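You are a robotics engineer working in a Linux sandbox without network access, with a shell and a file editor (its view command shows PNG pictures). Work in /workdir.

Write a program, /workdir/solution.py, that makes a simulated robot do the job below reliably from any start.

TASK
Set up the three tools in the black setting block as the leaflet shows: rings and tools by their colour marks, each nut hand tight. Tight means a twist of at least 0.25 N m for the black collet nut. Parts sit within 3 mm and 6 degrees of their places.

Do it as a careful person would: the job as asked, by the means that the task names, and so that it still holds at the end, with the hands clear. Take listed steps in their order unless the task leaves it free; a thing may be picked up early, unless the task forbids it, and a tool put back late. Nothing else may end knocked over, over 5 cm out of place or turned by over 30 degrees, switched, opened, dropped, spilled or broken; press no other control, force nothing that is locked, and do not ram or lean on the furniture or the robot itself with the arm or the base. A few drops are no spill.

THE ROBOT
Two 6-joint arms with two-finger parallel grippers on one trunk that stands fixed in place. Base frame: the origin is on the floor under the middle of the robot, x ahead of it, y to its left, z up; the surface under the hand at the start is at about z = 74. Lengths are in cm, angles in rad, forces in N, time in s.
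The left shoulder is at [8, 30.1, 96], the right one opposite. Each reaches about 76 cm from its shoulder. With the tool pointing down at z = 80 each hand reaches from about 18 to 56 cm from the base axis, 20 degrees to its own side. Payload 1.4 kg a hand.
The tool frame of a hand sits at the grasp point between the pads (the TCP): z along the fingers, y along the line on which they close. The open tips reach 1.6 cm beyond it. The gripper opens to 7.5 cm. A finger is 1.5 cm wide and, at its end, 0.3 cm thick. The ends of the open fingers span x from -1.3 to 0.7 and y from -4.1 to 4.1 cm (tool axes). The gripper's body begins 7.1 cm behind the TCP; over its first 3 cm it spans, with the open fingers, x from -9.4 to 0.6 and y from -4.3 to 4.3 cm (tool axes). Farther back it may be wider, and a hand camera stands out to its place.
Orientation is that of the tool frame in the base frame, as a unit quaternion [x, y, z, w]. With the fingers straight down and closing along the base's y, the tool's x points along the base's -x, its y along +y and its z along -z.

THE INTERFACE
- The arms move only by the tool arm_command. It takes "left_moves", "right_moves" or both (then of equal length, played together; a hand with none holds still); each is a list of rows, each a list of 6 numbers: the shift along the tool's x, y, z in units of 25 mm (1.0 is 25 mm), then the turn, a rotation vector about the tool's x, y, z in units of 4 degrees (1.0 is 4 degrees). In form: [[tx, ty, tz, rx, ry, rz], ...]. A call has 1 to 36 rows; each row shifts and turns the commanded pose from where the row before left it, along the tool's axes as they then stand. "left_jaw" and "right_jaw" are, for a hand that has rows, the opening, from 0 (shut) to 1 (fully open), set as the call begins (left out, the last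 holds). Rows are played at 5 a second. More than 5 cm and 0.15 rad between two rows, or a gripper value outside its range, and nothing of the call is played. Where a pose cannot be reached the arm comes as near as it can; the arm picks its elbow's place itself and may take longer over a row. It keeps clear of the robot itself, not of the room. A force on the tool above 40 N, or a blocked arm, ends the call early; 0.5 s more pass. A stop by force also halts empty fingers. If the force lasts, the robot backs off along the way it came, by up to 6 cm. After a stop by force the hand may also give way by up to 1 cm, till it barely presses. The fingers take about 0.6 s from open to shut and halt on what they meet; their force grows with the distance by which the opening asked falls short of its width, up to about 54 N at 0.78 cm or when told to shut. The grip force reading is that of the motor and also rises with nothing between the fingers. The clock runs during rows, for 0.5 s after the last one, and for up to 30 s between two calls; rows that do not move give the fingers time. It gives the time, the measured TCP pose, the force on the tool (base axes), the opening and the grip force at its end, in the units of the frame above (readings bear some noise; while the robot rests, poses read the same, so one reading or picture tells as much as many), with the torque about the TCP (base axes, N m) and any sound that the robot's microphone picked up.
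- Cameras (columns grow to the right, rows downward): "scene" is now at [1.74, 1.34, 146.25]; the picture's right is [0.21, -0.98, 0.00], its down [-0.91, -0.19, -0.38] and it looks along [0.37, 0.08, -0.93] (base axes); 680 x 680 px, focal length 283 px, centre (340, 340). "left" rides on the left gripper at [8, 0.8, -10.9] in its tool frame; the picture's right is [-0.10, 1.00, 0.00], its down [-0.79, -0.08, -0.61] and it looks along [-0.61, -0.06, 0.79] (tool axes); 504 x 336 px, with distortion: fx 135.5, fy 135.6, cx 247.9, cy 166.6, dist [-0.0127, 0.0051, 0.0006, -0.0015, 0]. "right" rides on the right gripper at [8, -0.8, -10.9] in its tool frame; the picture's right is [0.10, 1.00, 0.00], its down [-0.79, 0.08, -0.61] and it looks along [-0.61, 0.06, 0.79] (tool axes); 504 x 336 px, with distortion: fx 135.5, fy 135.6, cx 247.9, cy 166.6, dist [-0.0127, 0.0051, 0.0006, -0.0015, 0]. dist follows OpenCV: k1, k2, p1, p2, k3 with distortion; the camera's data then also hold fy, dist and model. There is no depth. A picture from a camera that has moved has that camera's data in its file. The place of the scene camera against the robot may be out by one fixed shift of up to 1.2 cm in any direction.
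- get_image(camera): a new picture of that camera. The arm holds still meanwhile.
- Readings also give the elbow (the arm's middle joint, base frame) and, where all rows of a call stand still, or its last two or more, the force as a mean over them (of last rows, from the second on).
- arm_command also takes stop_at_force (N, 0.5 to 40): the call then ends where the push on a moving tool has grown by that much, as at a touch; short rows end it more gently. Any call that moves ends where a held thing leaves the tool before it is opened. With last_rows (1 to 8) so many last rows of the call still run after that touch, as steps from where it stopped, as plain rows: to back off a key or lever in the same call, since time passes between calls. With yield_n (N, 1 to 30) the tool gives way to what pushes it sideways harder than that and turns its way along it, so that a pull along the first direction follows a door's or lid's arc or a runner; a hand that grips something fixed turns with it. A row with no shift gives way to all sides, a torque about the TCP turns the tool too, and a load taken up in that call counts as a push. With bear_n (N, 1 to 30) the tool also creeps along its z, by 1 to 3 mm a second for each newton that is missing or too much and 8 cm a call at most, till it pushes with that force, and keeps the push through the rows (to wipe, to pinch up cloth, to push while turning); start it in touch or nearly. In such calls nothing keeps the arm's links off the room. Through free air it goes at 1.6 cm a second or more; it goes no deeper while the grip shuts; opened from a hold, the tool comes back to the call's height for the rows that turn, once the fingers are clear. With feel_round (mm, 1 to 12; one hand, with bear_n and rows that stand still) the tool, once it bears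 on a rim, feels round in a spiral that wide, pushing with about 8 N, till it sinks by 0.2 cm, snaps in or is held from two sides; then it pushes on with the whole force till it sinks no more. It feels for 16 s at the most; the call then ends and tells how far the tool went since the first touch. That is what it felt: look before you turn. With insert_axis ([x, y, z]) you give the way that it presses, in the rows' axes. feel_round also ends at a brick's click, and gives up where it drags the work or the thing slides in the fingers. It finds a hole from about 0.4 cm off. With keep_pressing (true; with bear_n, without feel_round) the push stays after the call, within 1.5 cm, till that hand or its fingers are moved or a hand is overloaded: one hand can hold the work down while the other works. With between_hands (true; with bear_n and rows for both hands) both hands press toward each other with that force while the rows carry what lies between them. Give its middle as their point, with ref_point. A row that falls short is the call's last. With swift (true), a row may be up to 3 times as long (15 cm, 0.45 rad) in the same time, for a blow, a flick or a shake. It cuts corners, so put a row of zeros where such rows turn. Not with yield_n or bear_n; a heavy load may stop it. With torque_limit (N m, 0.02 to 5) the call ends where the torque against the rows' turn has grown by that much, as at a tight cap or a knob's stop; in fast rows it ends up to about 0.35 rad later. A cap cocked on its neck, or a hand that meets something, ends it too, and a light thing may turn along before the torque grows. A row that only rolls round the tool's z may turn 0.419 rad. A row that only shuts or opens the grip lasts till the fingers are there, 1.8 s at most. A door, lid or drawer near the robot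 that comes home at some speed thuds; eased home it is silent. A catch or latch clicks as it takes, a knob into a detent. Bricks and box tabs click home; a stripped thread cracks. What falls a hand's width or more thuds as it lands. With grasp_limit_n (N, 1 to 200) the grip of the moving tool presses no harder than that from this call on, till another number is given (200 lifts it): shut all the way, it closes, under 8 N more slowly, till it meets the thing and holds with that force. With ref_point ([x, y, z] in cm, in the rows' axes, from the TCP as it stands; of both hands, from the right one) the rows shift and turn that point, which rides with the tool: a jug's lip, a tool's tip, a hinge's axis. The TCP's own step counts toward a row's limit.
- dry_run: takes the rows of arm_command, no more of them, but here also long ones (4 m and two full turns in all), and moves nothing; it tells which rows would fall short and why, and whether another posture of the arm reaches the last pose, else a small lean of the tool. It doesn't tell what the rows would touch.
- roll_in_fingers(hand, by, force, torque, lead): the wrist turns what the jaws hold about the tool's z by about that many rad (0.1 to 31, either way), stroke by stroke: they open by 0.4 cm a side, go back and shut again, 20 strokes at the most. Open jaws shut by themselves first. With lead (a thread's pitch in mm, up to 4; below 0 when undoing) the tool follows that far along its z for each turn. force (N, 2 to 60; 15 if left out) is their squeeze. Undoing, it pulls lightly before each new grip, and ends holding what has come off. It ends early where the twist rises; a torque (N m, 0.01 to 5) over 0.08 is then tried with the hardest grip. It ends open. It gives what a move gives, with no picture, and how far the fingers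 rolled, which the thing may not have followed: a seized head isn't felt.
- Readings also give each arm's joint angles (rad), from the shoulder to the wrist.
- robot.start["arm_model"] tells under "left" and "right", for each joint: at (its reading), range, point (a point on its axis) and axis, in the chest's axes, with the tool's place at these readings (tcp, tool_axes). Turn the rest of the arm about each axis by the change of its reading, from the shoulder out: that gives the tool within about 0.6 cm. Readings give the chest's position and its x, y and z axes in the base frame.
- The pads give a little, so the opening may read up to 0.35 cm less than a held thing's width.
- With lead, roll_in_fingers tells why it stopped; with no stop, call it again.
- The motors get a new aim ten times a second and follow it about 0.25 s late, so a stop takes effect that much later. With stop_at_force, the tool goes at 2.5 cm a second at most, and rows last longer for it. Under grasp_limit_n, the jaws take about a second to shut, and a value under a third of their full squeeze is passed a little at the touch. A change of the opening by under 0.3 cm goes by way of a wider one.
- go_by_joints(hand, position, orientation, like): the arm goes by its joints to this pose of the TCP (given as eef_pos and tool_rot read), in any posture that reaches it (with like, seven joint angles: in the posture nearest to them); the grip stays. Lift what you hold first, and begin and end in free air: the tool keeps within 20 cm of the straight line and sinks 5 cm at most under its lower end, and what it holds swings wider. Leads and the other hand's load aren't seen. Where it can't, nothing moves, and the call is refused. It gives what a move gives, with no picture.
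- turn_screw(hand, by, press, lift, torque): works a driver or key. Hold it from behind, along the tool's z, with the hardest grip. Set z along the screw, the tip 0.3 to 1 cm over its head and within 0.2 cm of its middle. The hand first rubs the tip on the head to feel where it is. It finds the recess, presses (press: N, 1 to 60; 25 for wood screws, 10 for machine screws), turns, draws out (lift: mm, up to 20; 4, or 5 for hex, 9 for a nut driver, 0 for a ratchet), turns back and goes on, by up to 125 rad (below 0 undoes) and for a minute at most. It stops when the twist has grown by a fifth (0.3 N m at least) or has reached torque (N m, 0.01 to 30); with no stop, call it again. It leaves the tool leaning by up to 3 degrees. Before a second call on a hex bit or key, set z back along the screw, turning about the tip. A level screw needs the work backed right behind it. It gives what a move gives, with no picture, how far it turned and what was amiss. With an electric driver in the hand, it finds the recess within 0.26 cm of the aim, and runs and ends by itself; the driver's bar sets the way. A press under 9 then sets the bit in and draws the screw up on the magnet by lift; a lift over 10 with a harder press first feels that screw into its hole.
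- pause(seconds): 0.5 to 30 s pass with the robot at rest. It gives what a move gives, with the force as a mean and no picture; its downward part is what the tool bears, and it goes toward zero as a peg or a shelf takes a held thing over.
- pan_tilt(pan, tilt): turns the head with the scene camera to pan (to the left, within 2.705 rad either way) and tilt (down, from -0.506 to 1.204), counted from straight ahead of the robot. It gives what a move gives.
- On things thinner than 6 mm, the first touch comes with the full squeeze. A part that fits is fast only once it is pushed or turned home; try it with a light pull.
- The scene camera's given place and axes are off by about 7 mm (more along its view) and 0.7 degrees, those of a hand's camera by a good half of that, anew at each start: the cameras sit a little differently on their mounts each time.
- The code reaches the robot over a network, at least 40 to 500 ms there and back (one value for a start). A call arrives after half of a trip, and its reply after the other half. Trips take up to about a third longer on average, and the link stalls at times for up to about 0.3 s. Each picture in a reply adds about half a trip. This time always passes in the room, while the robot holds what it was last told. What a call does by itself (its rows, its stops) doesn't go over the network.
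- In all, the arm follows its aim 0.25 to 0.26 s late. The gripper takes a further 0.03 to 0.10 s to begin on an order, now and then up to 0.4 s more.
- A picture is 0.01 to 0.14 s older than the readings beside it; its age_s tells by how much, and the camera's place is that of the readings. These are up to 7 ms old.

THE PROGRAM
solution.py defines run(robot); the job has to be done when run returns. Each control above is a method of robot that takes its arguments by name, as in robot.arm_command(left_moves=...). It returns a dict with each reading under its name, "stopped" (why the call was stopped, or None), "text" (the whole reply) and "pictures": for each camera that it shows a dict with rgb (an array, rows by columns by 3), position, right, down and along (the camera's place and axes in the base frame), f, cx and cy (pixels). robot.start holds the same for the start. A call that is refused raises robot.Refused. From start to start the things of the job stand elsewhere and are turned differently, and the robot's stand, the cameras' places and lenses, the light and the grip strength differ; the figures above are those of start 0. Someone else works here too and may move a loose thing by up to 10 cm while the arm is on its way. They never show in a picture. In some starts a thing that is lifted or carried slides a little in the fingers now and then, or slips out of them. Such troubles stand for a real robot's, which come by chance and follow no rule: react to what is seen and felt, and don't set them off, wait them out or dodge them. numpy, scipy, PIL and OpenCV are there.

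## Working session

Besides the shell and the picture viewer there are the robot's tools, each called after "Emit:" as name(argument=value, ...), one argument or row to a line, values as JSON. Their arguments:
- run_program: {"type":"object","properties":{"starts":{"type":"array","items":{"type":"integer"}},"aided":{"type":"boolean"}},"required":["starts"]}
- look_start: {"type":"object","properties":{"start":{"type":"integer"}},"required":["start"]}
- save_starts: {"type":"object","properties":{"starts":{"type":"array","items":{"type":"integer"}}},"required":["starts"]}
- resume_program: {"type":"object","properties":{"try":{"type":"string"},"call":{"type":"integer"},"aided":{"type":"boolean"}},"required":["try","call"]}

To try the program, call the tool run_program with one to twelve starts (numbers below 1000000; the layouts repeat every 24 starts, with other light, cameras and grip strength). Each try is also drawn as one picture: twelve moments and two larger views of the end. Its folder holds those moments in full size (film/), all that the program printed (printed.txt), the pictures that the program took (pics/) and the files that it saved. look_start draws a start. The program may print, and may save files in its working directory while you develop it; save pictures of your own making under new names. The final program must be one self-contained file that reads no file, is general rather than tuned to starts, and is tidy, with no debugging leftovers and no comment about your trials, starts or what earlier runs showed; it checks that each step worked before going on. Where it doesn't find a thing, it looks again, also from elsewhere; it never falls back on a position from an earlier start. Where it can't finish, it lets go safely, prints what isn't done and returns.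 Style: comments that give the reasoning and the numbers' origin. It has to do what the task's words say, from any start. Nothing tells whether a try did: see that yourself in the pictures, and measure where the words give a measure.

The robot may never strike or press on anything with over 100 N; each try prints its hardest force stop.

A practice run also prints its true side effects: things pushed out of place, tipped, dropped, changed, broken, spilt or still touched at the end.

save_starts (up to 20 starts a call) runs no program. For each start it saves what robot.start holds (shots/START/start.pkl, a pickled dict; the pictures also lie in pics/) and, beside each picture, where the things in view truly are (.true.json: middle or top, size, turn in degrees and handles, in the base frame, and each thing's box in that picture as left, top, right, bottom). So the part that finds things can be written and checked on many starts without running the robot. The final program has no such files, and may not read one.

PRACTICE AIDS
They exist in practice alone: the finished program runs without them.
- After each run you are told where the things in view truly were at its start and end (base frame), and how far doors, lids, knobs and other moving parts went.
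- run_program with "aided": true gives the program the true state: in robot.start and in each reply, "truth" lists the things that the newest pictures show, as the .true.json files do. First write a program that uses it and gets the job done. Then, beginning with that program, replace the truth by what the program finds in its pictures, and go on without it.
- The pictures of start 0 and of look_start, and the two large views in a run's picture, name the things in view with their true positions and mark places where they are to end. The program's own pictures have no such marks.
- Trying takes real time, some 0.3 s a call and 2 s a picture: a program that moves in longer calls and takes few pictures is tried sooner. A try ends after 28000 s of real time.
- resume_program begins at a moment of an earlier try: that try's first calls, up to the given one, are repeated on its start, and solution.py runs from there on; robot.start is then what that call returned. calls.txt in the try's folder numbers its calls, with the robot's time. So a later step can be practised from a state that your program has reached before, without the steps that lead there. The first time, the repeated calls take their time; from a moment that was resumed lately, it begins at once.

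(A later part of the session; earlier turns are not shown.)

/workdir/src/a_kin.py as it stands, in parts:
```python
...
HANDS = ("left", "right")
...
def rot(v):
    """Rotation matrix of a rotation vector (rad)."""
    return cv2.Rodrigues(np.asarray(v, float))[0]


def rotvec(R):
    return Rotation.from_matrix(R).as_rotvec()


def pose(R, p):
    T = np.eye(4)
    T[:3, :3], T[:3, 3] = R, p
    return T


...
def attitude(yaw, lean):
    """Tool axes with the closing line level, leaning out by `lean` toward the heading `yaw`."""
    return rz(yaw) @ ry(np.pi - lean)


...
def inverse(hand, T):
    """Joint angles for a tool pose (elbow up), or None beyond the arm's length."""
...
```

```bash
cd /workdir; cat > util.py <<'E'
import pickle,json,glob,os,sys
exec(open('/workdir/src/a_kin.py').read())
np.set_printoptions(precision=3,suppress=True,linewidth=170)
def load(run):
    out=[]
    with open(f'/workdir/runs/{run}/log.pkl','rb') as f:
        while True:
            try: out.append(pickle.load(f))
            except EOFError: break
    return out
def Tof(r,h): return pose(Rotation.from_quat(r[h+'_tool_rot']).as_matrix(),r[h+'_eef_pos'])
def qof(r,h): return np.delete(r[h+'_joint angles'],2)
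def img(run,n,c): return cv2.imread(f'/workdir/runs/{run}/pics/{n:03d}_{c}.png')
def shots(run):
    L=load(run); out=[]; last=None; truth=None
    for n,name,k,r in L:
        if 'left_eef_pos' in r: last=r
        if r.get('truth'): truth=r['truth']
        for c,p in r.get('pictures',{}).items():
            d=dict(p,n=n,cam=c,run=run,truth=truth,last=last); d['bgr']=img(run,n,c)
            d['C']=pose(np.array([p['right'],p['down'],p['along']]).T,p['position'])
            if c!='scene': d['T']=Tof(last,c); d['q']=qof(last,c)
            out.append(d)
    return out
E
cat > t.py <<'E'
from util import *
for run in ['005_start0','005_start7']:
  L=load(run); prev={h:None for h in HANDS}
  E={h:[] for h in HANDS}
  for i,(n,name,k,r) in enumerate(L):
    if name=='note':
        h=k['hand']; r=L[i-1][3]; qc=inverse(h,k['cmd']); qm=inverse(h,Tof(r,h))
        if prev[h] is not None:
            E[h].append(np.r_[np.degrees(qc-prev[h]),np.degrees(qm-qc),Tof(r,h)[:3,3]-k['cmd'][:3,3],r[h+'_wrist_force']])
        prev[h]=qc
  np.set_printoptions(precision=2,linewidth=200,formatter={'float':lambda x:'%6.2f'%x})
  if run=='005_start0':
    for e in E['left']: print(e[:6],e[6:12],e[12:15],e[15:])
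  for h in HANDS:
    A=np.array(E[h][:22])
    for j in range(6):
        m=np.abs(A[:,j])>3; X=np.c_[np.sign(A[m,j]),np.ones(m.sum())]; c=np.linalg.lstsq(X,A[m,6+j],rcond=None)[0]
        print(run,h,j,c,'%.2f'%np.std(X@c-A[m,6+j]))
E
python3 t.py
```

```text
[ 26.36  -4.88  33.28 -60.65  -8.36   7.16] [  5.66  -0.29   1.14  -2.00   1.69   1.83] [  0.71  -3.24  -0.20] [  2.00  -0.30   0.90]
[ 10.75   4.57 -14.42  26.03  -2.35 -19.84] [  5.82  -0.27   2.16  -3.18   1.39   3.04] [  0.16  -3.24  -0.75] [ -2.70   0.30  -1.50]
[ 19.79  17.11 -18.52  -9.30   3.81  19.44] [  5.21   1.07  -0.32  -1.23   0.76   1.21] [ -0.85  -3.96  -0.50] [ -5.00   2.50  -1.40]
[ 19.55  11.06 -18.54   5.39  26.31  44.46] [  4.61   1.94  -1.45  -1.01   0.62   0.47] [ -1.54  -3.87  -0.65] [ -4.90   6.20  -1.70]
[  8.91   5.69 -13.94  10.20 -15.53 -23.49] [  4.38   2.94  -3.87   0.30   1.56   1.28] [ -1.83  -3.34  -0.43] [ -4.40   5.90  -2.70]
[-49.53 -10.97  16.08  13.41  -0.36  14.99] [  5.85  -0.41   2.18  -2.08   0.59   1.57] [  0.13  -4.03  -0.69] [ -5.60  -0.70  -1.50]
[  3.57 -14.45  31.10 -34.27 -14.48 -43.87] [  5.38   1.53   0.46  -1.81   1.67   2.52] [  0.13  -3.58  -1.12] [  1.00   0.40   0.00]
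[ -5.55 -41.21  25.36  11.22   9.72  19.19] [  8.27  -0.03   1.32  -2.20   1.94   3.41] [  0.52  -3.23  -0.43] [  0.80  -1.10   2.80]
[ 62.27  72.02 -83.24  18.78  11.59  24.93] [  4.05   4.66  -6.90   1.72   1.16   1.01] [ -2.12  -3.00  -0.62] [ -4.60   7.70  -3.70]
[ -7.04 -26.07  42.08 -16.46   5.58   9.37] [  4.88   4.09  -2.84   0.16   0.08   0.60] [ -2.04  -3.40  -1.43] [  1.40  -2.30   0.30]
[-16.10 -16.22  12.86  12.20 -14.33 -26.14] [  5.77   2.39  -0.46  -2.24   1.07   2.40] [ -0.73  -3.27  -0.95] [  1.20  -3.20   1.10]
[-10.30 -27.16  24.54  -7.69  13.44  23.01] [  7.36   2.44  -0.06  -1.18   1.37   2.79] [ -0.31  -3.04  -0.72] [  1.50  -2.10   0.90]
[-24.51  13.12   3.78  -4.72 -17.87 -41.32] [  6.85   0.64   0.99  -2.43   1.24   3.67] [  0.39  -2.80  -0.64] [ -0.30   0.00   1.40]
[ 28.95  39.99 -61.16  13.46  11.23  33.52] [  4.90   1.42  -1.17  -0.97   0.38   1.12] [ -1.03  -3.82  -0.39] [ -4.60   4.20  -2.70]
[ -7.10 -34.18  60.12 -38.32 -20.53 -39.27] [  6.26   2.93  -0.84  -2.18   1.86   2.54] [ -0.53  -3.53  -0.88] [  4.00  -3.90   0.80]
[ 33.81  35.96 -49.19  20.23  18.80  31.39] [  4.03   2.61  -2.76  -0.27   0.23   0.13] [ -2.08  -2.92  -0.55] [ -3.70   6.50  -2.70]
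[-12.72 -29.19  34.42  -2.54  -7.97 -16.47] [  5.48   3.41  -1.63  -1.87   1.41   1.82] [ -1.03  -3.24  -0.91] [  0.90  -1.90   0.40]
[-43.40  19.78 -32.11  22.81   0.53  -0.41] [  5.81  -0.31   1.72  -2.10   0.50   1.57] [  0.19  -3.88  -0.55] [ -5.80  -0.60  -2.90]
[ 26.22 -24.60  26.44 -14.35  10.98  24.03] [  5.81   2.67  -0.80  -1.09   0.90   2.04] [ -0.44  -3.45  -0.89] [  2.60  -1.10   0.80]
[ -9.58  28.51 -34.50   7.11 -10.18 -20.53] [  5.78   0.60   0.45  -1.79   1.55   1.95] [ -0.63  -4.23  -0.50] [ -5.60   1.30  -2.40]
[ 20.24 -16.52  35.24   0.78   0.02   0.36] [  5.08   3.38  -1.58  -1.63   0.80   1.38] [ -0.47  -2.82  -1.11] [  2.60  -2.40   1.20]
[-13.41  36.24 -53.44  -4.71 -13.70 -25.69] [  5.41   1.42  -1.08  -1.56   1.60   1.73] [ -1.23  -4.63  -0.53] [ -7.40   2.90  -2.20]
[  8.17 -24.65  36.46  -5.20  15.11  29.26] [  5.00   3.34  -1.92  -0.88   0.40   1.27] [ -0.92  -3.69  -1.28] [  2.70  -0.50  -0.30]
[ -0.21   0.60  -0.84   0.23  -0.07  -0.20] [  5.07   2.67  -0.92  -1.21   0.42   1.34] [ -1.19  -3.59  -1.31] [  1.20   0.20  -1.20]
[ -0.21   0.61  -0.85   0.24  -0.07  -0.20] [  5.17   2.08  -1.01  -1.26   0.49   1.50] [ -1.16  -3.72  -0.85] [ -2.00   1.00  -1.40]
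[ -0.20   0.61  -0.87   0.25  -0.07  -0.19] [  5.25   1.78  -1.17  -1.16   0.54   1.68] [ -1.16  -3.81  -0.57] [ -2.50   2.50  -1.30]
[ -0.20   0.62  -0.88   0.26  -0.07  -0.19] [  5.26   1.72  -0.90  -1.23   0.63   1.79] [ -1.23  -3.78  -0.67] [ -3.40   2.50  -1.50]
[  0.20  -0.62   0.88  -0.26   0.07   0.19] [  5.12   2.27  -1.79  -1.03   0.49   1.56] [ -0.94  -3.85  -0.61] [  2.50  -2.10   0.60]
[  0.20  -0.61   0.87  -0.25   0.07   0.19] [  5.12   2.82  -2.16  -0.82   0.57   1.43] [ -0.87  -3.83  -0.82] [  1.90  -0.30   0.40]
[  0.21  -0.61   0.85  -0.24   0.07   0.20] [  4.97   3.36  -2.13  -0.54   0.46   1.24] [ -0.94  -3.65  -1.22] [  2.80  -1.30   0.80]
[  0.21  -0.60   0.84  -0.23   0.07   0.20] [  4.87   3.17  -1.97  -0.52   0.42   1.14] [ -0.96  -3.53  -1.16] [  3.70  -1.90   1.10]
[ -0.38  -0.34   0.47  -0.14  -0.13  -0.36] [  5.16   3.23  -1.90  -0.54   0.49   1.42] [ -1.07  -3.69  -1.23] [  2.10  -3.10   0.20]
[ -0.38  -0.33   0.46  -0.14  -0.13  -0.36] [  5.41   3.26  -2.03  -0.49   0.74   1.77] [ -1.08  -3.82  -1.18] [  3.30  -2.50   1.80]
[ -0.39  -0.33   0.45  -0.13  -0.13  -0.36] [  5.53   3.38  -2.00  -0.54   0.75   1.89] [ -1.10  -3.90  -1.27] [  3.20  -1.50   0.40]
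[ -0.39  -0.32   0.44  -0.13  -0.13  -0.36] [  5.42   3.30  -2.04  -0.63   0.83   1.99] [ -0.96  -3.85  -1.17] [  2.60  -1.60   0.60]
[  0.39   0.32  -0.44   0.13   0.13   0.36] [  5.18   3.09  -1.72  -0.64   0.67   1.55] [ -1.02  -3.64  -1.20] [ -0.30   0.30  -1.20]
[  0.39   0.33  -0.45   0.13   0.13   0.36] [  4.97   2.77  -1.28  -0.78   0.59   1.33] [ -1.08  -3.45  -1.20] [ -0.30   1.20  -0.80]
[  0.38   0.33  -0.46   0.14   0.13   0.36] [  4.96   2.41  -0.85  -0.94   0.58   1.09] [ -1.19  -3.37  -1.16] [ -1.00   1.10  -1.10]
[  0.38   0.34  -0.47   0.14   0.13   0.36] [  4.97   2.10  -0.91  -1.09   0.52   1.08] [ -1.15  -3.45  -0.91] [ -2.50   1.50  -1.60]
[  0.00  -0.03  -0.64   0.67   0.00   0.00] [  4.90   2.22  -0.73  -1.43   0.39   1.03] [ -1.09  -3.47  -1.06] [ -1.90   1.40  -1.30]
[  0.00  -0.03  -0.65   0.67   0.00   0.00] [  4.88   2.20  -0.71  -1.44   0.38   1.01] [ -1.08  -3.46  -1.06] [ -0.40   0.40  -1.30]
[  0.00  -0.02  -0.66   0.67   0.00   0.00] [  4.93   2.25  -0.84  -1.25   0.36   1.06] [ -1.12  -3.49  -1.04] [ -1.70   1.60  -0.90]
[  0.00  -0.01  -0.67   0.68   0.00   0.00] [  4.97   2.12  -0.84  -1.47   0.38   1.10] [ -1.05  -3.57  -0.93] [ -1.80   0.90  -2.00]
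[  0.00   0.01   0.67  -0.68   0.00   0.00] [  4.97   2.16  -1.58  -0.77   0.38   1.09] [ -1.03  -3.58  -0.63] [ -0.60   0.60   0.30]
[  0.00   0.02   0.66  -0.67   0.00   0.00] [  4.95   2.14  -2.10  -0.46   0.44   1.03] [ -0.93  -3.60  -0.37] [  1.50  -0.80   1.50]
[  0.00   0.03   0.65  -0.67   0.00   0.00] [  5.00   2.12  -2.10  -0.34   0.42   1.08] [ -1.00  -3.61  -0.37] [  1.00   0.00   1.60]
[  0.00   0.03   0.64  -0.67   0.00   0.00] [  5.02   2.05  -1.92  -0.56   0.47   1.09] [ -0.99  -3.62  -0.40] [  1.60  -0.80   1.50]
[-69.35 -13.94  -2.70  36.60  -1.44 -24.09] [  5.89  -2.17   4.37  -2.51  -0.66   2.57] [  1.37  -2.76  -0.86] [ -2.50  -1.90  -2.70]
005_start0 left 0 [ -0.58   5.58] 0.79
005_start0 left 1 [ -0.25   1.77] 1.46
005_start0 left 2 [  0.57  -0.75] 2.01
005_start0 left 3 [  0.11  -1.37] 1.10
005_start0 left 4 [ -0.34   1.17] 0.43
005_start0 left 5 [ -0.43   1.90] 0.84
005_start0 right 0 [ -0.27   3.60] 0.23
005_start0 right 1 [ -0.79  -0.01] 0.50
005_start0 right 2 [ -0.82   2.20] 0.60
005_start0 right 3 [ -0.35  -2.11] 0.40
005_start0 right 4 [ -0.46   0.37] 0.20
005_start0 right 5 [ -0.35   0.44] 0.28
005_start7 left 0 [  0.04   4.62] 1.48
005_start7 left 1 [ -1.13  -5.02] 1.27
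005_start7 left 2 [ -2.83   8.72] 2.64
005_start7 left 3 [ -1.39  -3.27] 2.15
005_start7 left 4 [ -0.38  -0.10] 0.74
005_start7 left 5 [ -0.31  -1.18] 1.53
005_start7 right 0 [  0.21   4.57] 1.31
005_start7 right 1 [ -0.77  -3.45] 1.07
005_start7 right 2 [ -1.21   6.10] 2.06
005_start7 right 3 [ -0.52  -2.67] 1.07
005_start7 right 4 [ -0.29  -0.17] 0.62
005_start7 right 5 [ -0.27  -1.12] 1.30
```

```bash
cd /workdir; cat > t.py <<'E'
from util import *
np.set_printoptions(precision=2,linewidth=200,formatter={'float':lambda x:'%6.2f'%x})
for run in ['005_start0','005_start7']:
  L=load(run)
  for i,(n,name,k,r) in enumerate(L[:40]):
    if name=='note':
        h=k['hand']; r=L[i-1][3]; T=Tof(r,h)
        print(n,h,k['cmd'][:3,3],T[:3,3]-k['cmd'][:3,3],np.degrees(rotvec(T[:3,:3]@k['cmd'][:3,:3].T)),r['stopped'],len(L[i-1][2][h+'_moves']),r['time'],[l for l in r['text'].split('\n') if l.split(':')[0] not in r and 'allow' not in l])
E
python3 t.py
```

```text
1 left [ 25.00  48.00 104.00] [  1.02  -2.76  -0.72] [  0.58  -0.01  -3.20] None 6 1.8 []
2 right [ 25.00 -48.00 104.00] [  0.75   1.60  -0.81] [ -0.68   0.12   3.09] None 4 3.1 []
5 left [ 42.33  37.42  93.30] [  0.71  -3.24  -0.20] [  0.60  -0.81  -3.22] None 7 6.5 []
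7 left [ 39.85  31.04  95.68] [  0.16  -3.24  -0.75] [  0.47  -0.76  -2.55] None 5 8.1 []
9 left [ 49.10  15.98  94.97] [ -0.85  -3.96  -0.50] [  0.01  -0.36  -3.80] None 6 10.0 []
11 left [ 49.01   2.58  96.37] [ -1.54  -3.87  -0.65] [ -0.17  -0.73  -3.93] None 5 11.6 []
13 left [ 42.45  -5.97  97.61] [ -1.83  -3.34  -0.43] [ -0.00  -1.09  -2.54] None 6 13.5 []
15 left [ 45.96  32.34  97.34] [  0.13  -4.03  -0.69] [  0.36  -0.41  -4.21] None 11 16.3 []
17 left [ 47.13  28.93  93.72] [  0.13  -3.58  -1.12] [  0.44   0.60  -2.42] None 8 18.6 []
19 left [ 30.28  32.47  99.75] [  0.52  -3.23  -0.43] [ -0.07  -0.90  -4.35] None 6 20.4 []
21 left [ 35.67 -11.63  97.81] [ -2.12  -3.00  -0.62] [ -0.23  -0.95  -2.68] None 13 23.6 []
23 left [ 35.89  -0.81  97.75] [ -2.04  -3.40  -1.43] [  0.88   0.90  -4.32] None 4 25.1 []
25 left [ 32.21  13.08 100.05] [ -0.73  -3.27  -0.95] [  0.11  -0.57  -3.18] None 5 26.7 []
1 left [ 25.00  48.00 104.00] [  0.09  -0.39  -0.72] [  1.04   0.07  -6.56] None 3 1.2 []
2 right [ 25.00 -48.00 104.00] [  0.53   0.98  -0.69] [ -0.48  -0.73   6.33] None 3 2.5 []
5 left [ 42.33  37.42  93.30] [ -0.99  -1.57  -0.22] [  1.04  -0.23  -5.48] None 7 6.2 []
7 left [ 39.85  31.04  95.68] [ -1.77  -1.65  -0.82] [  0.53  -0.29  -4.98] None 5 8.2 []
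9 left [ 49.10  15.98  94.97] [ -3.58  -2.36  -0.83] [  0.43   0.56  -6.00] None 6 10.4 []
11 left [ 49.01   2.58  96.37] [ -4.80  -2.46  -0.67] [  0.04   0.07  -6.15] None 5 12.4 []
13 left [ 42.45  -5.97  97.61] [ -5.07  -1.72  -0.99] [  0.09  -0.41  -4.55] None 6 14.7 []
15 left [ 45.96  32.34  97.34] [ -1.81  -2.46  -0.90] [  0.56  -0.45  -6.52] None 11 17.8 []
17 left [ 47.13  28.93  93.72] [ -1.85  -2.16  -1.04] [  0.72   0.88  -4.79] None 8 20.4 []
19 left [ 30.28  32.47  99.75] [ -1.03  -1.05  -0.61] [  0.48  -0.77  -6.81] None 6 22.6 []
21 left [ 35.67 -11.63  97.81] [ -5.69  -1.03  -0.74] [  0.10  -0.59  -4.86] None 13 26.3 []
23 left [ 35.89  -0.81  97.75] [ -5.27  -1.28  -1.24] [  0.88   0.92  -6.71] None 4 28.1 []
25 left [ 32.21  13.08 100.05] [ -3.19  -1.20  -0.83] [  0.30  -0.45  -5.33] None 5 30.2 []
```

```bash
cd /workdir; cat > t.py <<'E'
from util import *
np.set_printoptions(precision=2,linewidth=200,formatter={'float':lambda x:'%6.2f'%x})
print(inverse('left',pose(attitude(np.radians(20),0),[25,48,104])))
for run in ['005_start0','005_start7','005_start11']:
  L=load(run); cmd={h:Tof(L[0][3],h) for h in HANDS}; E={h:[] for h in HANDS}
  for i,(n,name,k,r) in enumerate(L):
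    if name=='arm_command':
        h='left' if 'left_moves' in k else 'right'
        rows=np.array(k[h+'_moves']); q0=inverse(h,cmd[h]); ql=q0
        if n<=2: rows=rows[:-1]
        for x in rows:
            ql=inverse(h,cmd[h]); cmd[h]=cmd[h]@pose(rot(np.radians(x[3:]*4)),x[:3]*2.5)
        qc=inverse(h,cmd[h]); qm=inverse(h,Tof(r,h))
        E[h].append(np.r_[np.degrees(qc-ql),np.degrees(qm-qc),Tof(r,h)[:3,3]-cmd[h][:3,3],r[h+'_wrist_force']])
  if run=='005_start0':
    for e in E['right'][:14]+E['right'][23:]: print(e[:6],e[6:12],e[12:15],e[15:])
  for h in HANDS:
    A=np.array(E[h][1:23]); s=''
    for j in range(6):
        m=np.abs(A[:,j])>.8; X=np.c_[np.sign(A[m,j]),np.ones(m.sum())]; c=np.linalg.lstsq(X,A[m,6+j],rcond=None)[0]
        s+=' | %.2f %.2f (%.2f)'%(*c,np.std(X@c-A[m,6+j]))
    print(run,h,s)
E
python3 t.py
```

```text
[ -0.70   0.14   1.43   1.57   1.57  -0.35]
[ -5.82   0.72  -3.20   2.41  -0.21  -0.88] [ -1.68  -0.34  -0.16   0.14   0.39   0.17] [ -0.57  -0.64   0.22] [ -1.80   3.10  -1.90]
[  3.92   0.42   2.81  -7.31   1.10   2.57] [ -2.78   0.53  -0.98   0.88  -0.80  -0.82] [ -0.18  -1.46   0.15] [  1.10  -0.30  -0.40]
[  2.14   7.30 -11.92   3.92  -0.18  -1.07] [ -2.16  -2.48   2.97  -1.27  -0.04   0.06] [  1.35  -1.63   0.70] [ -3.80  -7.20  -2.50]
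[ -3.74  -0.38   1.21   0.26   1.03   2.41] [ -1.96   0.44  -0.13  -0.26  -0.35  -0.55] [  0.83  -1.29  -0.26] [  4.10   3.30   0.00]
[ -7.15  -0.99   0.64   0.77  -3.48  -6.16] [ -1.77   0.65  -0.62  -0.38   0.36   0.30] [  0.18  -1.15   0.07] [ -0.40   0.10  -0.20]
[  3.07   6.77 -10.32   5.08   1.57   4.49] [ -2.50  -1.23   1.43  -0.94  -0.62  -1.09] [  0.29  -1.87   0.23] [ -6.60  -2.60  -1.90]
[  3.11   3.29  -5.54   5.21  -2.41  -2.47] [ -2.14  -1.28   0.96  -0.11   0.70   0.41] [  0.82  -1.53   0.48] [ -3.80  -2.80  -2.30]
[ -0.72  -1.26   1.27  -1.58  -2.28  -6.26] [ -2.06   0.81  -0.52   0.62   0.16  -0.11] [  0.89  -1.36  -0.37] [  0.10   1.70   0.80]
[ -1.39   0.27   0.88  -1.22   2.15   4.69] [ -1.93   0.44  -0.84   0.57  -0.43  -0.59] [  0.57  -1.28   0.06] [  3.80   1.50   1.40]
[ -7.00  -3.94   1.99   1.91  -2.42  -4.77] [ -1.80   0.32  -0.69  -0.48   0.44   0.11] [  0.27  -1.00   0.32] [  1.50  -0.10   0.50]
[  0.50   3.98  -1.86   0.95   1.43   6.50] [ -2.43  -0.36   0.13  -0.13  -0.36  -0.74] [ -0.23  -1.08   0.10] [ -2.70  -1.80  -0.20]
[  1.95   1.40  -1.43   0.27  -1.98  -4.45] [ -2.57  -0.42   0.12   0.80   0.27  -0.05] [  0.44  -1.40   0.02] [ -0.60   0.20   0.20]
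[ -0.55   4.29  -6.77   4.40   2.99   5.95] [ -2.10  -1.23   0.99  -0.77  -0.83  -0.86] [  0.19  -1.46   0.40] [ -4.50   0.30  -2.30]
[  4.49   0.32   1.38  -0.71  -1.58  -1.30] [ -2.29   0.05  -0.48   0.72   0.51   0.06] [  1.08  -1.08   0.17] [  1.70  -0.10  -0.40]
[  3.24   3.23  -4.31   1.72  -1.82  -3.15] [ -2.17  -1.14   0.71  -0.11   0.68   0.15] [  0.76  -1.59   0.42] [ -3.00  -1.00   0.80]
[ -0.21   0.59  -0.83   0.23  -0.07  -0.20] [ -1.93  -1.02   0.56  -0.09   0.72   0.12] [  0.72  -1.44   0.42] [ -0.20  -1.00  -0.60]
[ -0.21   0.59  -0.84   0.24  -0.07  -0.20] [ -1.97  -1.20   0.73  -0.08   0.68  -0.02] [  0.68  -1.51   0.47] [ -4.10  -1.40  -1.30]
[ -0.21   0.60  -0.85   0.25  -0.07  -0.20] [ -1.79  -1.02   0.70  -0.21   0.72   0.04] [  0.67  -1.38   0.38] [ -3.30  -1.90  -1.40]
[ -0.21   0.60  -0.87   0.26  -0.07  -0.19] [ -1.70  -1.14   0.65  -0.04   0.73   0.01] [  0.60  -1.36   0.48] [ -3.40  -2.00  -0.70]
[  0.21  -0.60   0.87  -0.26   0.07   0.19] [ -1.93  -0.70   0.01   0.01   0.58  -0.20] [  0.89  -1.34   0.49] [ -1.20   0.70   1.80]
[  0.21  -0.60   0.85  -0.25   0.07   0.20] [ -2.04  -0.05  -0.36   0.39   0.69  -0.28] [  0.94  -1.43   0.20] [  0.80   1.80   0.70]
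[  0.21  -0.59   0.84  -0.24   0.07   0.20] [ -2.11   0.38  -0.20   0.51   0.64  -0.55] [  0.84  -1.55  -0.20] [  3.90   2.60   0.50]
[  0.21  -0.59   0.83  -0.23   0.07   0.20] [ -2.20   0.17  -0.13   0.54   0.64  -0.65] [  0.85  -1.62  -0.09] [  3.70   2.30   0.60]
[  0.37   0.34  -0.49   0.15   0.13   0.35] [ -2.41  -0.11   0.35   0.42   0.42  -0.82] [  0.79  -1.79  -0.13] [ -1.70  -1.90  -0.90]
[  0.37   0.35  -0.49   0.16   0.12   0.35] [ -2.54  -0.45   0.72   0.35   0.27  -0.92] [  0.73  -1.91  -0.07] [ -1.20  -1.30  -1.40]
[  0.37   0.35  -0.50   0.16   0.12   0.35] [ -2.36  -0.87   1.04   0.09   0.33  -0.76] [  0.65  -1.82   0.07] [ -1.50  -0.60  -1.00]
[  0.36   0.36  -0.51   0.17   0.12   0.34] [ -2.39  -1.11   0.70   0.08   0.04  -0.78] [  0.78  -1.67   0.41] [ -4.10  -3.10  -1.50]
[ -0.36  -0.36   0.51  -0.17  -0.12  -0.34] [ -2.11  -0.75   0.15   0.28   0.15  -0.40] [  0.78  -1.42   0.43] [ -1.60   0.40   0.50]
[ -0.37  -0.35   0.50  -0.16  -0.12  -0.35] [ -1.88  -0.37  -0.37   0.47   0.35  -0.10] [  0.83  -1.23   0.42] [  0.10   0.70   1.00]
[ -0.37  -0.35   0.49  -0.16  -0.12  -0.35] [ -1.81  -0.06  -0.36   0.55   0.48  -0.01] [  0.76  -1.24   0.18] [ -0.40   0.50  -0.30]
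[ -0.37  -0.34   0.49  -0.15  -0.13  -0.35] [ -1.81   0.16  -0.10   0.43   0.48  -0.00] [  0.68  -1.28  -0.09] [  2.60   2.30   0.50]
[  0.00  -0.06  -0.60   0.66   0.00   0.00] [ -1.83   0.28   0.37  -0.06   0.44  -0.02] [  0.67  -1.29  -0.38] [  0.70   1.30  -1.30]
[  0.00  -0.05  -0.61   0.66   0.00   0.00] [ -1.82   0.29   0.95  -0.26   0.44   0.03] [  0.52  -1.38  -0.66] [ -0.10  -0.30  -1.20]
[  0.00  -0.04  -0.62   0.67   0.00   0.00] [ -1.81   0.25   0.99  -0.38   0.48   0.03] [  0.55  -1.36  -0.65] [  0.20   1.10  -1.40]
[  0.00  -0.04  -0.63   0.67   0.00   0.00] [ -1.80   0.36   1.00  -0.35   0.56   0.03] [  0.55  -1.38  -0.73] [ -1.90  -1.20  -2.10]
[ -0.00   0.04   0.63  -0.67  -0.00  -0.00] [ -1.81   0.23   0.33   0.34   0.59   0.01] [  0.57  -1.39  -0.35] [  3.00   3.00   0.40]
[ -0.00   0.04   0.62  -0.67  -0.00  -0.00] [ -1.94   0.30  -0.26   0.56   0.40  -0.12] [  0.74  -1.34  -0.11] [  2.30   2.50   1.10]
[ -0.00   0.05   0.61  -0.66  -0.00  -0.00] [ -1.92   0.18  -0.41   0.71   0.45  -0.11] [  0.74  -1.33   0.03] [  2.10   2.00  -0.10]
[ -0.00   0.06   0.60  -0.66  -0.00  -0.00] [ -1.88   0.17  -0.43   0.53   0.53  -0.09] [  0.81  -1.28   0.06] [  2.40   1.80   2.00]
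[ -6.03   3.05  -4.72   2.90   0.97  -2.61] [ -2.05   0.04  -0.61   0.21  -0.64   0.14] [ -0.37  -0.63   0.20] [ -1.10   1.20  -1.50]
005_start0 left  | -0.24 0.01 (0.15) | -0.81 -0.20 (0.59) | -0.99 1.17 (1.01) | -0.67 -1.02 (0.62) | -0.44 0.17 (0.17) | -0.42 -0.07 (0.12)
005_start0 right  | -0.21 -2.20 (0.17) | -0.71 -0.26 (0.49) | -0.66 0.04 (0.66) | -0.53 0.18 (0.44) | -0.44 -0.08 (0.18) | -0.40 -0.37 (0.18)
005_start7 left  | -0.42 -0.35 (0.31) | -0.60 0.53 (0.38) | -0.37 -0.30 (0.66) | -0.48 -0.23 (0.52) | -0.50 0.18 (0.27) | -0.46 0.44 (0.28)
005_start7 right  | -0.29 -0.63 (0.25) | -0.70 0.37 (0.33) | -0.55 -0.19 (0.53) | -0.51 -0.04 (0.31) | -0.44 0.18 (0.22) | -0.32 0.19 (0.30)
005_start11 left  | -0.38 -4.23 (0.49) | -0.50 1.20 (0.80) | 0.32 -4.85 (1.29) | -0.11 3.32 (0.80) | -0.52 0.04 (0.23) | -0.52 0.19 (0.42)
005_start11 right  | -0.95 -2.56 (1.89) | -0.72 4.25 (1.30) | -0.04 -8.41 (2.40) | -0.17 4.46 (1.45) | -0.50 0.64 (0.81) | -0.12 1.94 (1.77)
```

```bash
cd /workdir; cat >> util.py <<'E'
def proj(s,P,C=None):
    C=s['C'] if C is None else C
    X=(np.asarray(P,float)-C[:3,3])@C[:3,:3]; z=np.maximum(X[...,2],1e-3); x=X[...,0]/z; y=X[...,1]/z
    if 'dist' in s:
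        k1,k2,p1,p2,_=s['dist']; r2=np.minimum(x*x+y*y,8); g=1+k1*r2+k2*r2*r2
        x,y=x*g+2*p1*x*y+p2*(r2+2*x*x),y*g+p1*(r2+2*y*y)+2*p2*x*y
    return np.stack([s['cx']+s['f']*x,s['cy']+s.get('fy',s['f'])*y],-1)
def circ(c,r,z,n=40):
    a=np.linspace(0,2*np.pi,n); return np.c_[c[0]+r*np.cos(a),c[1]+r*np.sin(a),np.full(n,z)]
def draw(im,uv,S,col=(255,0,255),off=0.5):
    cv2.polylines(im,[np.clip(((uv+off)*S-.5)*16,-1e6,1e6).astype('i4')],False,col,1,cv2.LINE_AA,4)
def mont(ims,cols,name='tmp/a.png'):
    H=max(i.shape[0] for i in ims);W=max(i.shape[1] for i in ims)
    ims=[cv2.copyMakeBorder(i,0,H-i.shape[0],0,W-i.shape[1],0) for i in ims]
    while len(ims)%cols: ims.append(np.zeros_like(ims[0]))
    cv2.imwrite('/workdir/'+name,np.vstack([np.hstack(ims[i:i+cols]) for i in range(0,len(ims),cols)]))
def gam(im,g=.7): return (255*(im/255.)**g).astype('u1')
E
cat > t.py <<'E'
from util import *
ims=[]
for run,idx in [('005_start0',(5,8,30)),('005_start7',(5,8,30))]:
    S=shots(run); tr=S[0]['truth']
    for i in idx:
        s=S[i]; im=cv2.resize(gam(s['bgr'][:200]),None,fx=2,fy=2,interpolation=cv2.INTER_CUBIC)
        for t in tr: draw(im,proj(s,circ(t['centre'],t['size'][1]/2,t['foot_top_z'][1])),2)
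        ims.append(im)
mont(ims,2)
E
python3 t.py
```

```text
[ WARN:0@0.173] global loadsave.cpp:275 findDecoder imread_('/workdir/runs/005_start0/pics/010_left.png'): can't open/read file: check file path/integrity
[ WARN:0@0.173] global loadsave.cpp:275 findDecoder imread_('/workdir/runs/005_start0/pics/012_left.png'): can't open/read file: check file path/integrity
[ WARN:0@0.173] global loadsave.cpp:275 findDecoder imread_('/workdir/runs/005_start0/pics/014_left.png'): can't open/read file: check file path/integrity
[ WARN:0@0.173] global loadsave.cpp:275 findDecoder imread_('/workdir/runs/005_start0/pics/016_left.png'): can't open/read file: check file path/integrity
[ WARN:0@0.185] global loadsave.cpp:275 findDecoder imread_('/workdir/runs/005_start0/pics/024_left.png'): can't open/read file: check file path/integrity
[ WARN:0@0.185] global loadsave.cpp:275 findDecoder imread_('/workdir/runs/005_start0/pics/026_left.png'): can't open/read file: check file path/integrity
[ WARN:0@0.185] global loadsave.cpp:275 findDecoder imread_('/workdir/runs/005_start0/pics/028_left.png'): can't open/read file: check file path/integrity
[ WARN:0@0.185] global loadsave.cpp:275 findDecoder imread_('/workdir/runs/005_start0/pics/030_left.png'): can't open/read file: check file path/integrity
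[ WARN:0@0.185] global loadsave.cpp:275 findDecoder imread_('/workdir/runs/005_start0/pics/032_left.png'): can't open/read file: check file path/integrity
[ WARN:0@0.197] global loadsave.cpp:275 findDecoder imread_('/workdir/runs/005_start0/pics/040_left.png'): can't open/read file: check file path/integrity
[ WARN:0@0.197] global loadsave.cpp:275 findDecoder imread_('/workdir/runs/005_start0/pics/042_left.png'): can't open/read file: check file path/integrity
[ WARN:0@0.197] global loadsave.cpp:275 findDecoder imread_('/workdir/runs/005_start0/pics/044_left.png'): can't open/read file: check file path/integrity
[ WARN:0@0.197] global loadsave.cpp:275 findDecoder imread_('/workdir/runs/005_start0/pics/046_left.png'): can't open/read file: check file path/integrity
[ WARN:0@0.201] global loadsave.cpp:275 findDecoder imread_('/workdir/runs/005_start0/pics/077_right.png'): can't open/read file: check file path/integrity
[ WARN:0@0.201] global loadsave.cpp:275 findDecoder imread_('/workdir/runs/005_start0/pics/079_right.png'): can't open/read file: check file path/integrity
[ WARN:0@0.201] global loadsave.cpp:275 findDecoder imread_('/workdir/runs/005_start0/pics/081_right.png'): can't open/read file: check file path/integrity
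[ WARN:0@0.201] global loadsave.cpp:275 findDecoder imread_('/workdir/runs/005_start0/pics/083_right.png'): can't open/read file: check file path/integrity
[ WARN:0@0.201] global loadsave.cpp:275 findDecoder imread_('/workdir/runs/005_start0/pics/085_right.png'): can't open/read file: check file path/integrity
[ WARN:0@0.201] global loadsave.cpp:275 findDecoder imread_('/workdir/runs/005_start0/pics/087_right.png'): can't open/read file: check file path/integrity
[ WARN:0@0.201] global loadsave.cpp:275 findDecoder imread_('/workdir/runs/005_start0/pics/089_right.png'): can't open/read file: check file path/integrity
[ WARN:0@0.212] global loadsave.cpp:275 findDecoder imread_('/workdir/runs/005_start0/pics/097_right.png'): can't open/read file: check file path/integrity
[ WARN:0@0.212] global loadsave.cpp:275 findDecoder imread_('/workdir/runs/005_start0/pics/099_right.png'): can't open/read file: check file path/integrity
[ WARN:0@0.212] global loadsave.cpp:275 findDecoder imread_('/workdir/runs/005_start0/pics/101_right.png'): can't open/read file: check file path/integrity
[ WARN:0@0.213] global loadsave.cpp:275 findDecoder imread_('/workdir/runs/005_start0/pics/103_right.png'): can't open/read file: check file path/integrity
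[ WARN:0@0.224] global loadsave.cpp:275 findDecoder imread_('/workdir/runs/005_start0/pics/111_right.png'): can't open/read file: check file path/integrity
[ WARN:0@0.224] global loadsave.cpp:275 findDecoder imread_('/workdir/runs/005_start0/pics/113_right.png'): can't open/read file: check file path/integrity
[ WARN:0@0.224] global loadsave.cpp:275 findDecoder imread_('/workdir/runs/005_start0/pics/115_right.png'): can't open/read file: check file path/integrity
Traceback (most recent call last):
  File "/workdir/t.py", line 6, in <module>
    s=S[i]; im=cv2.resize(gam(s['bgr'][:200]),None,fx=2,fy=2,interpolation=cv2.INTER_CUBIC)
                              ~~~~~~~~^^^^^^
TypeError: 'NoneType' object is not subscriptable
```

View /workdir/tmp/a.png

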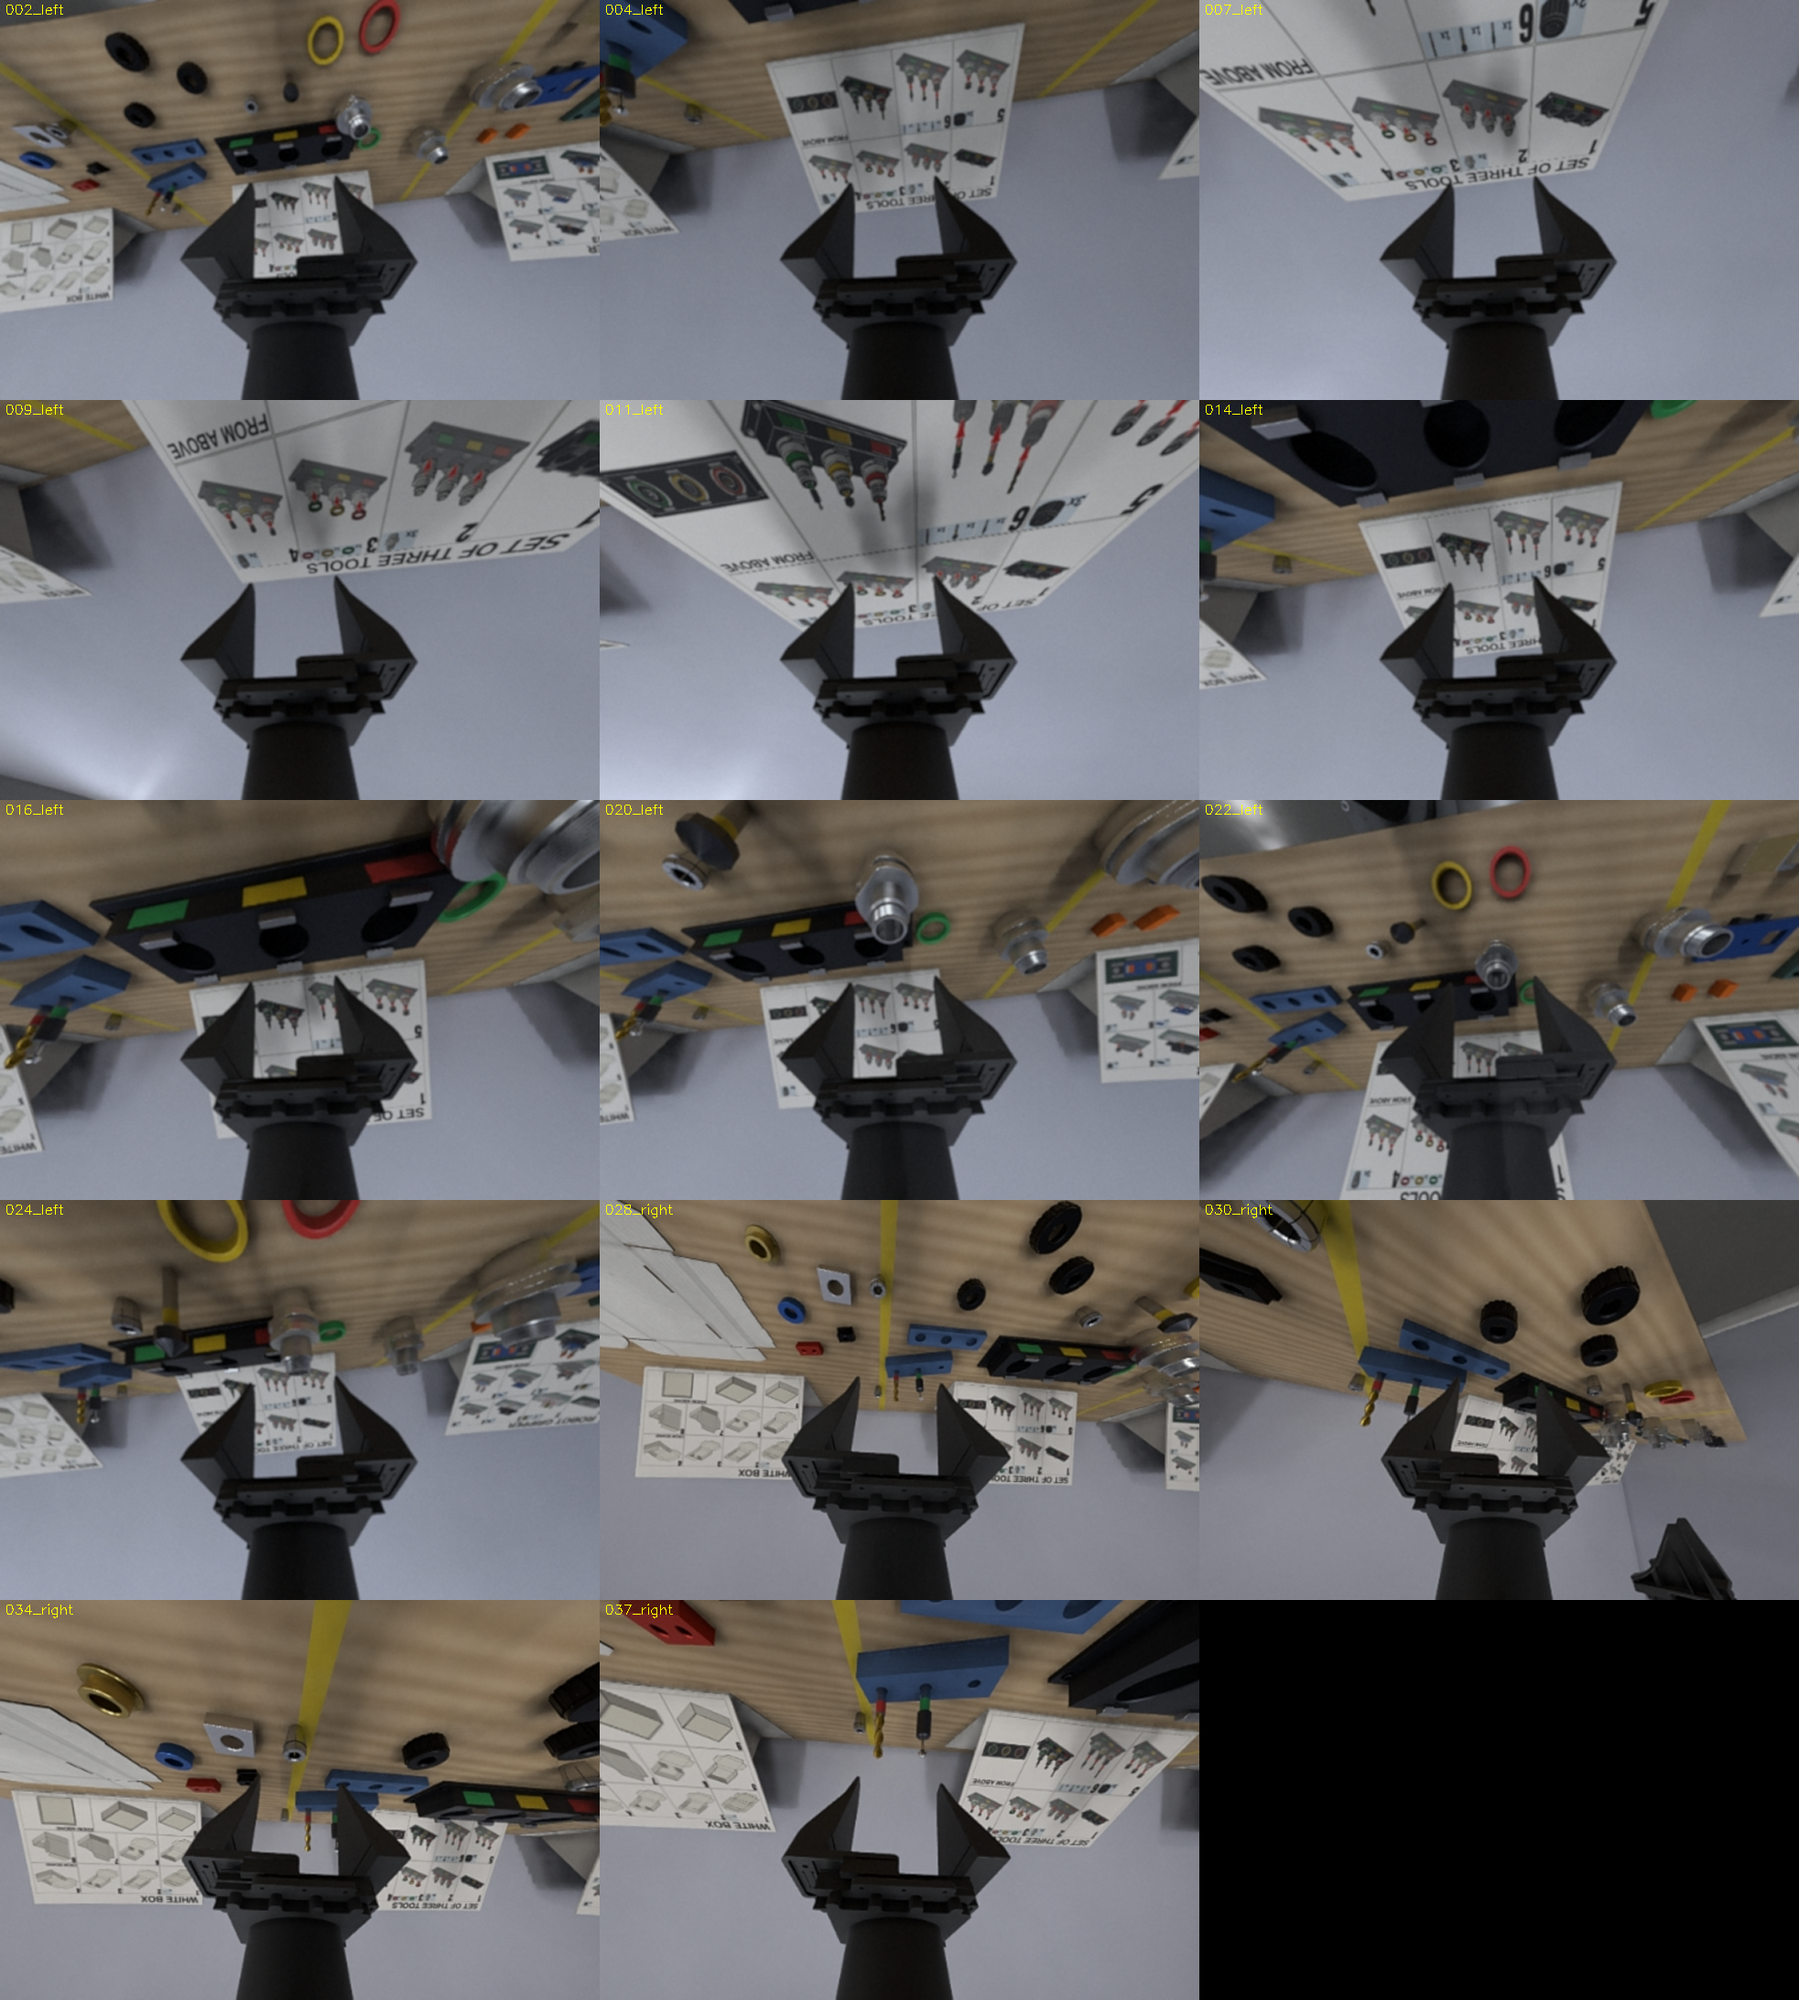

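```bash
cd /workdir; head -14 runs/005_start0/calls.txt | tr '\n' ';'; ls runs/005_start0/pics/*.png | wc -l; python3 - <<'E'
s=open('/workdir/util.py').read()
s=s.replace("""    L=load(run); out=[]; last=None; truth=None
""","""    L=load(run); out=[]; last=None; truth=None
    files={c:sorted(glob.glob(f'/workdir/runs/{run}/pics/*_{c}.png'),key=lambda f:int(os.path.basename(f).split('_')[0])) for c in ('left','right','scene')}
""").replace("d['bgr']=img(run,n,c)","d['file']=files[c].pop(0); d['bgr']=cv2.imread(d['file'])")
open('/workdir/util.py','w').write(s)
E
rm tmp/a.png; python3 t.py
```

```text
1 1.8 s arm_command;2 3.1 s arm_command;3 4.3 s pan_tilt;4 4.4 s get_image;5 6.5 s arm_command;6 6.5 s get_image;7 8.1 s arm_command;8 8.2 s get_image;9 10.0 s arm_command;10 10.0 s get_image;11 11.6 s arm_command;12 11.7 s get_image;13 13.5 s arm_command;14 13.5 s get_image;48
```

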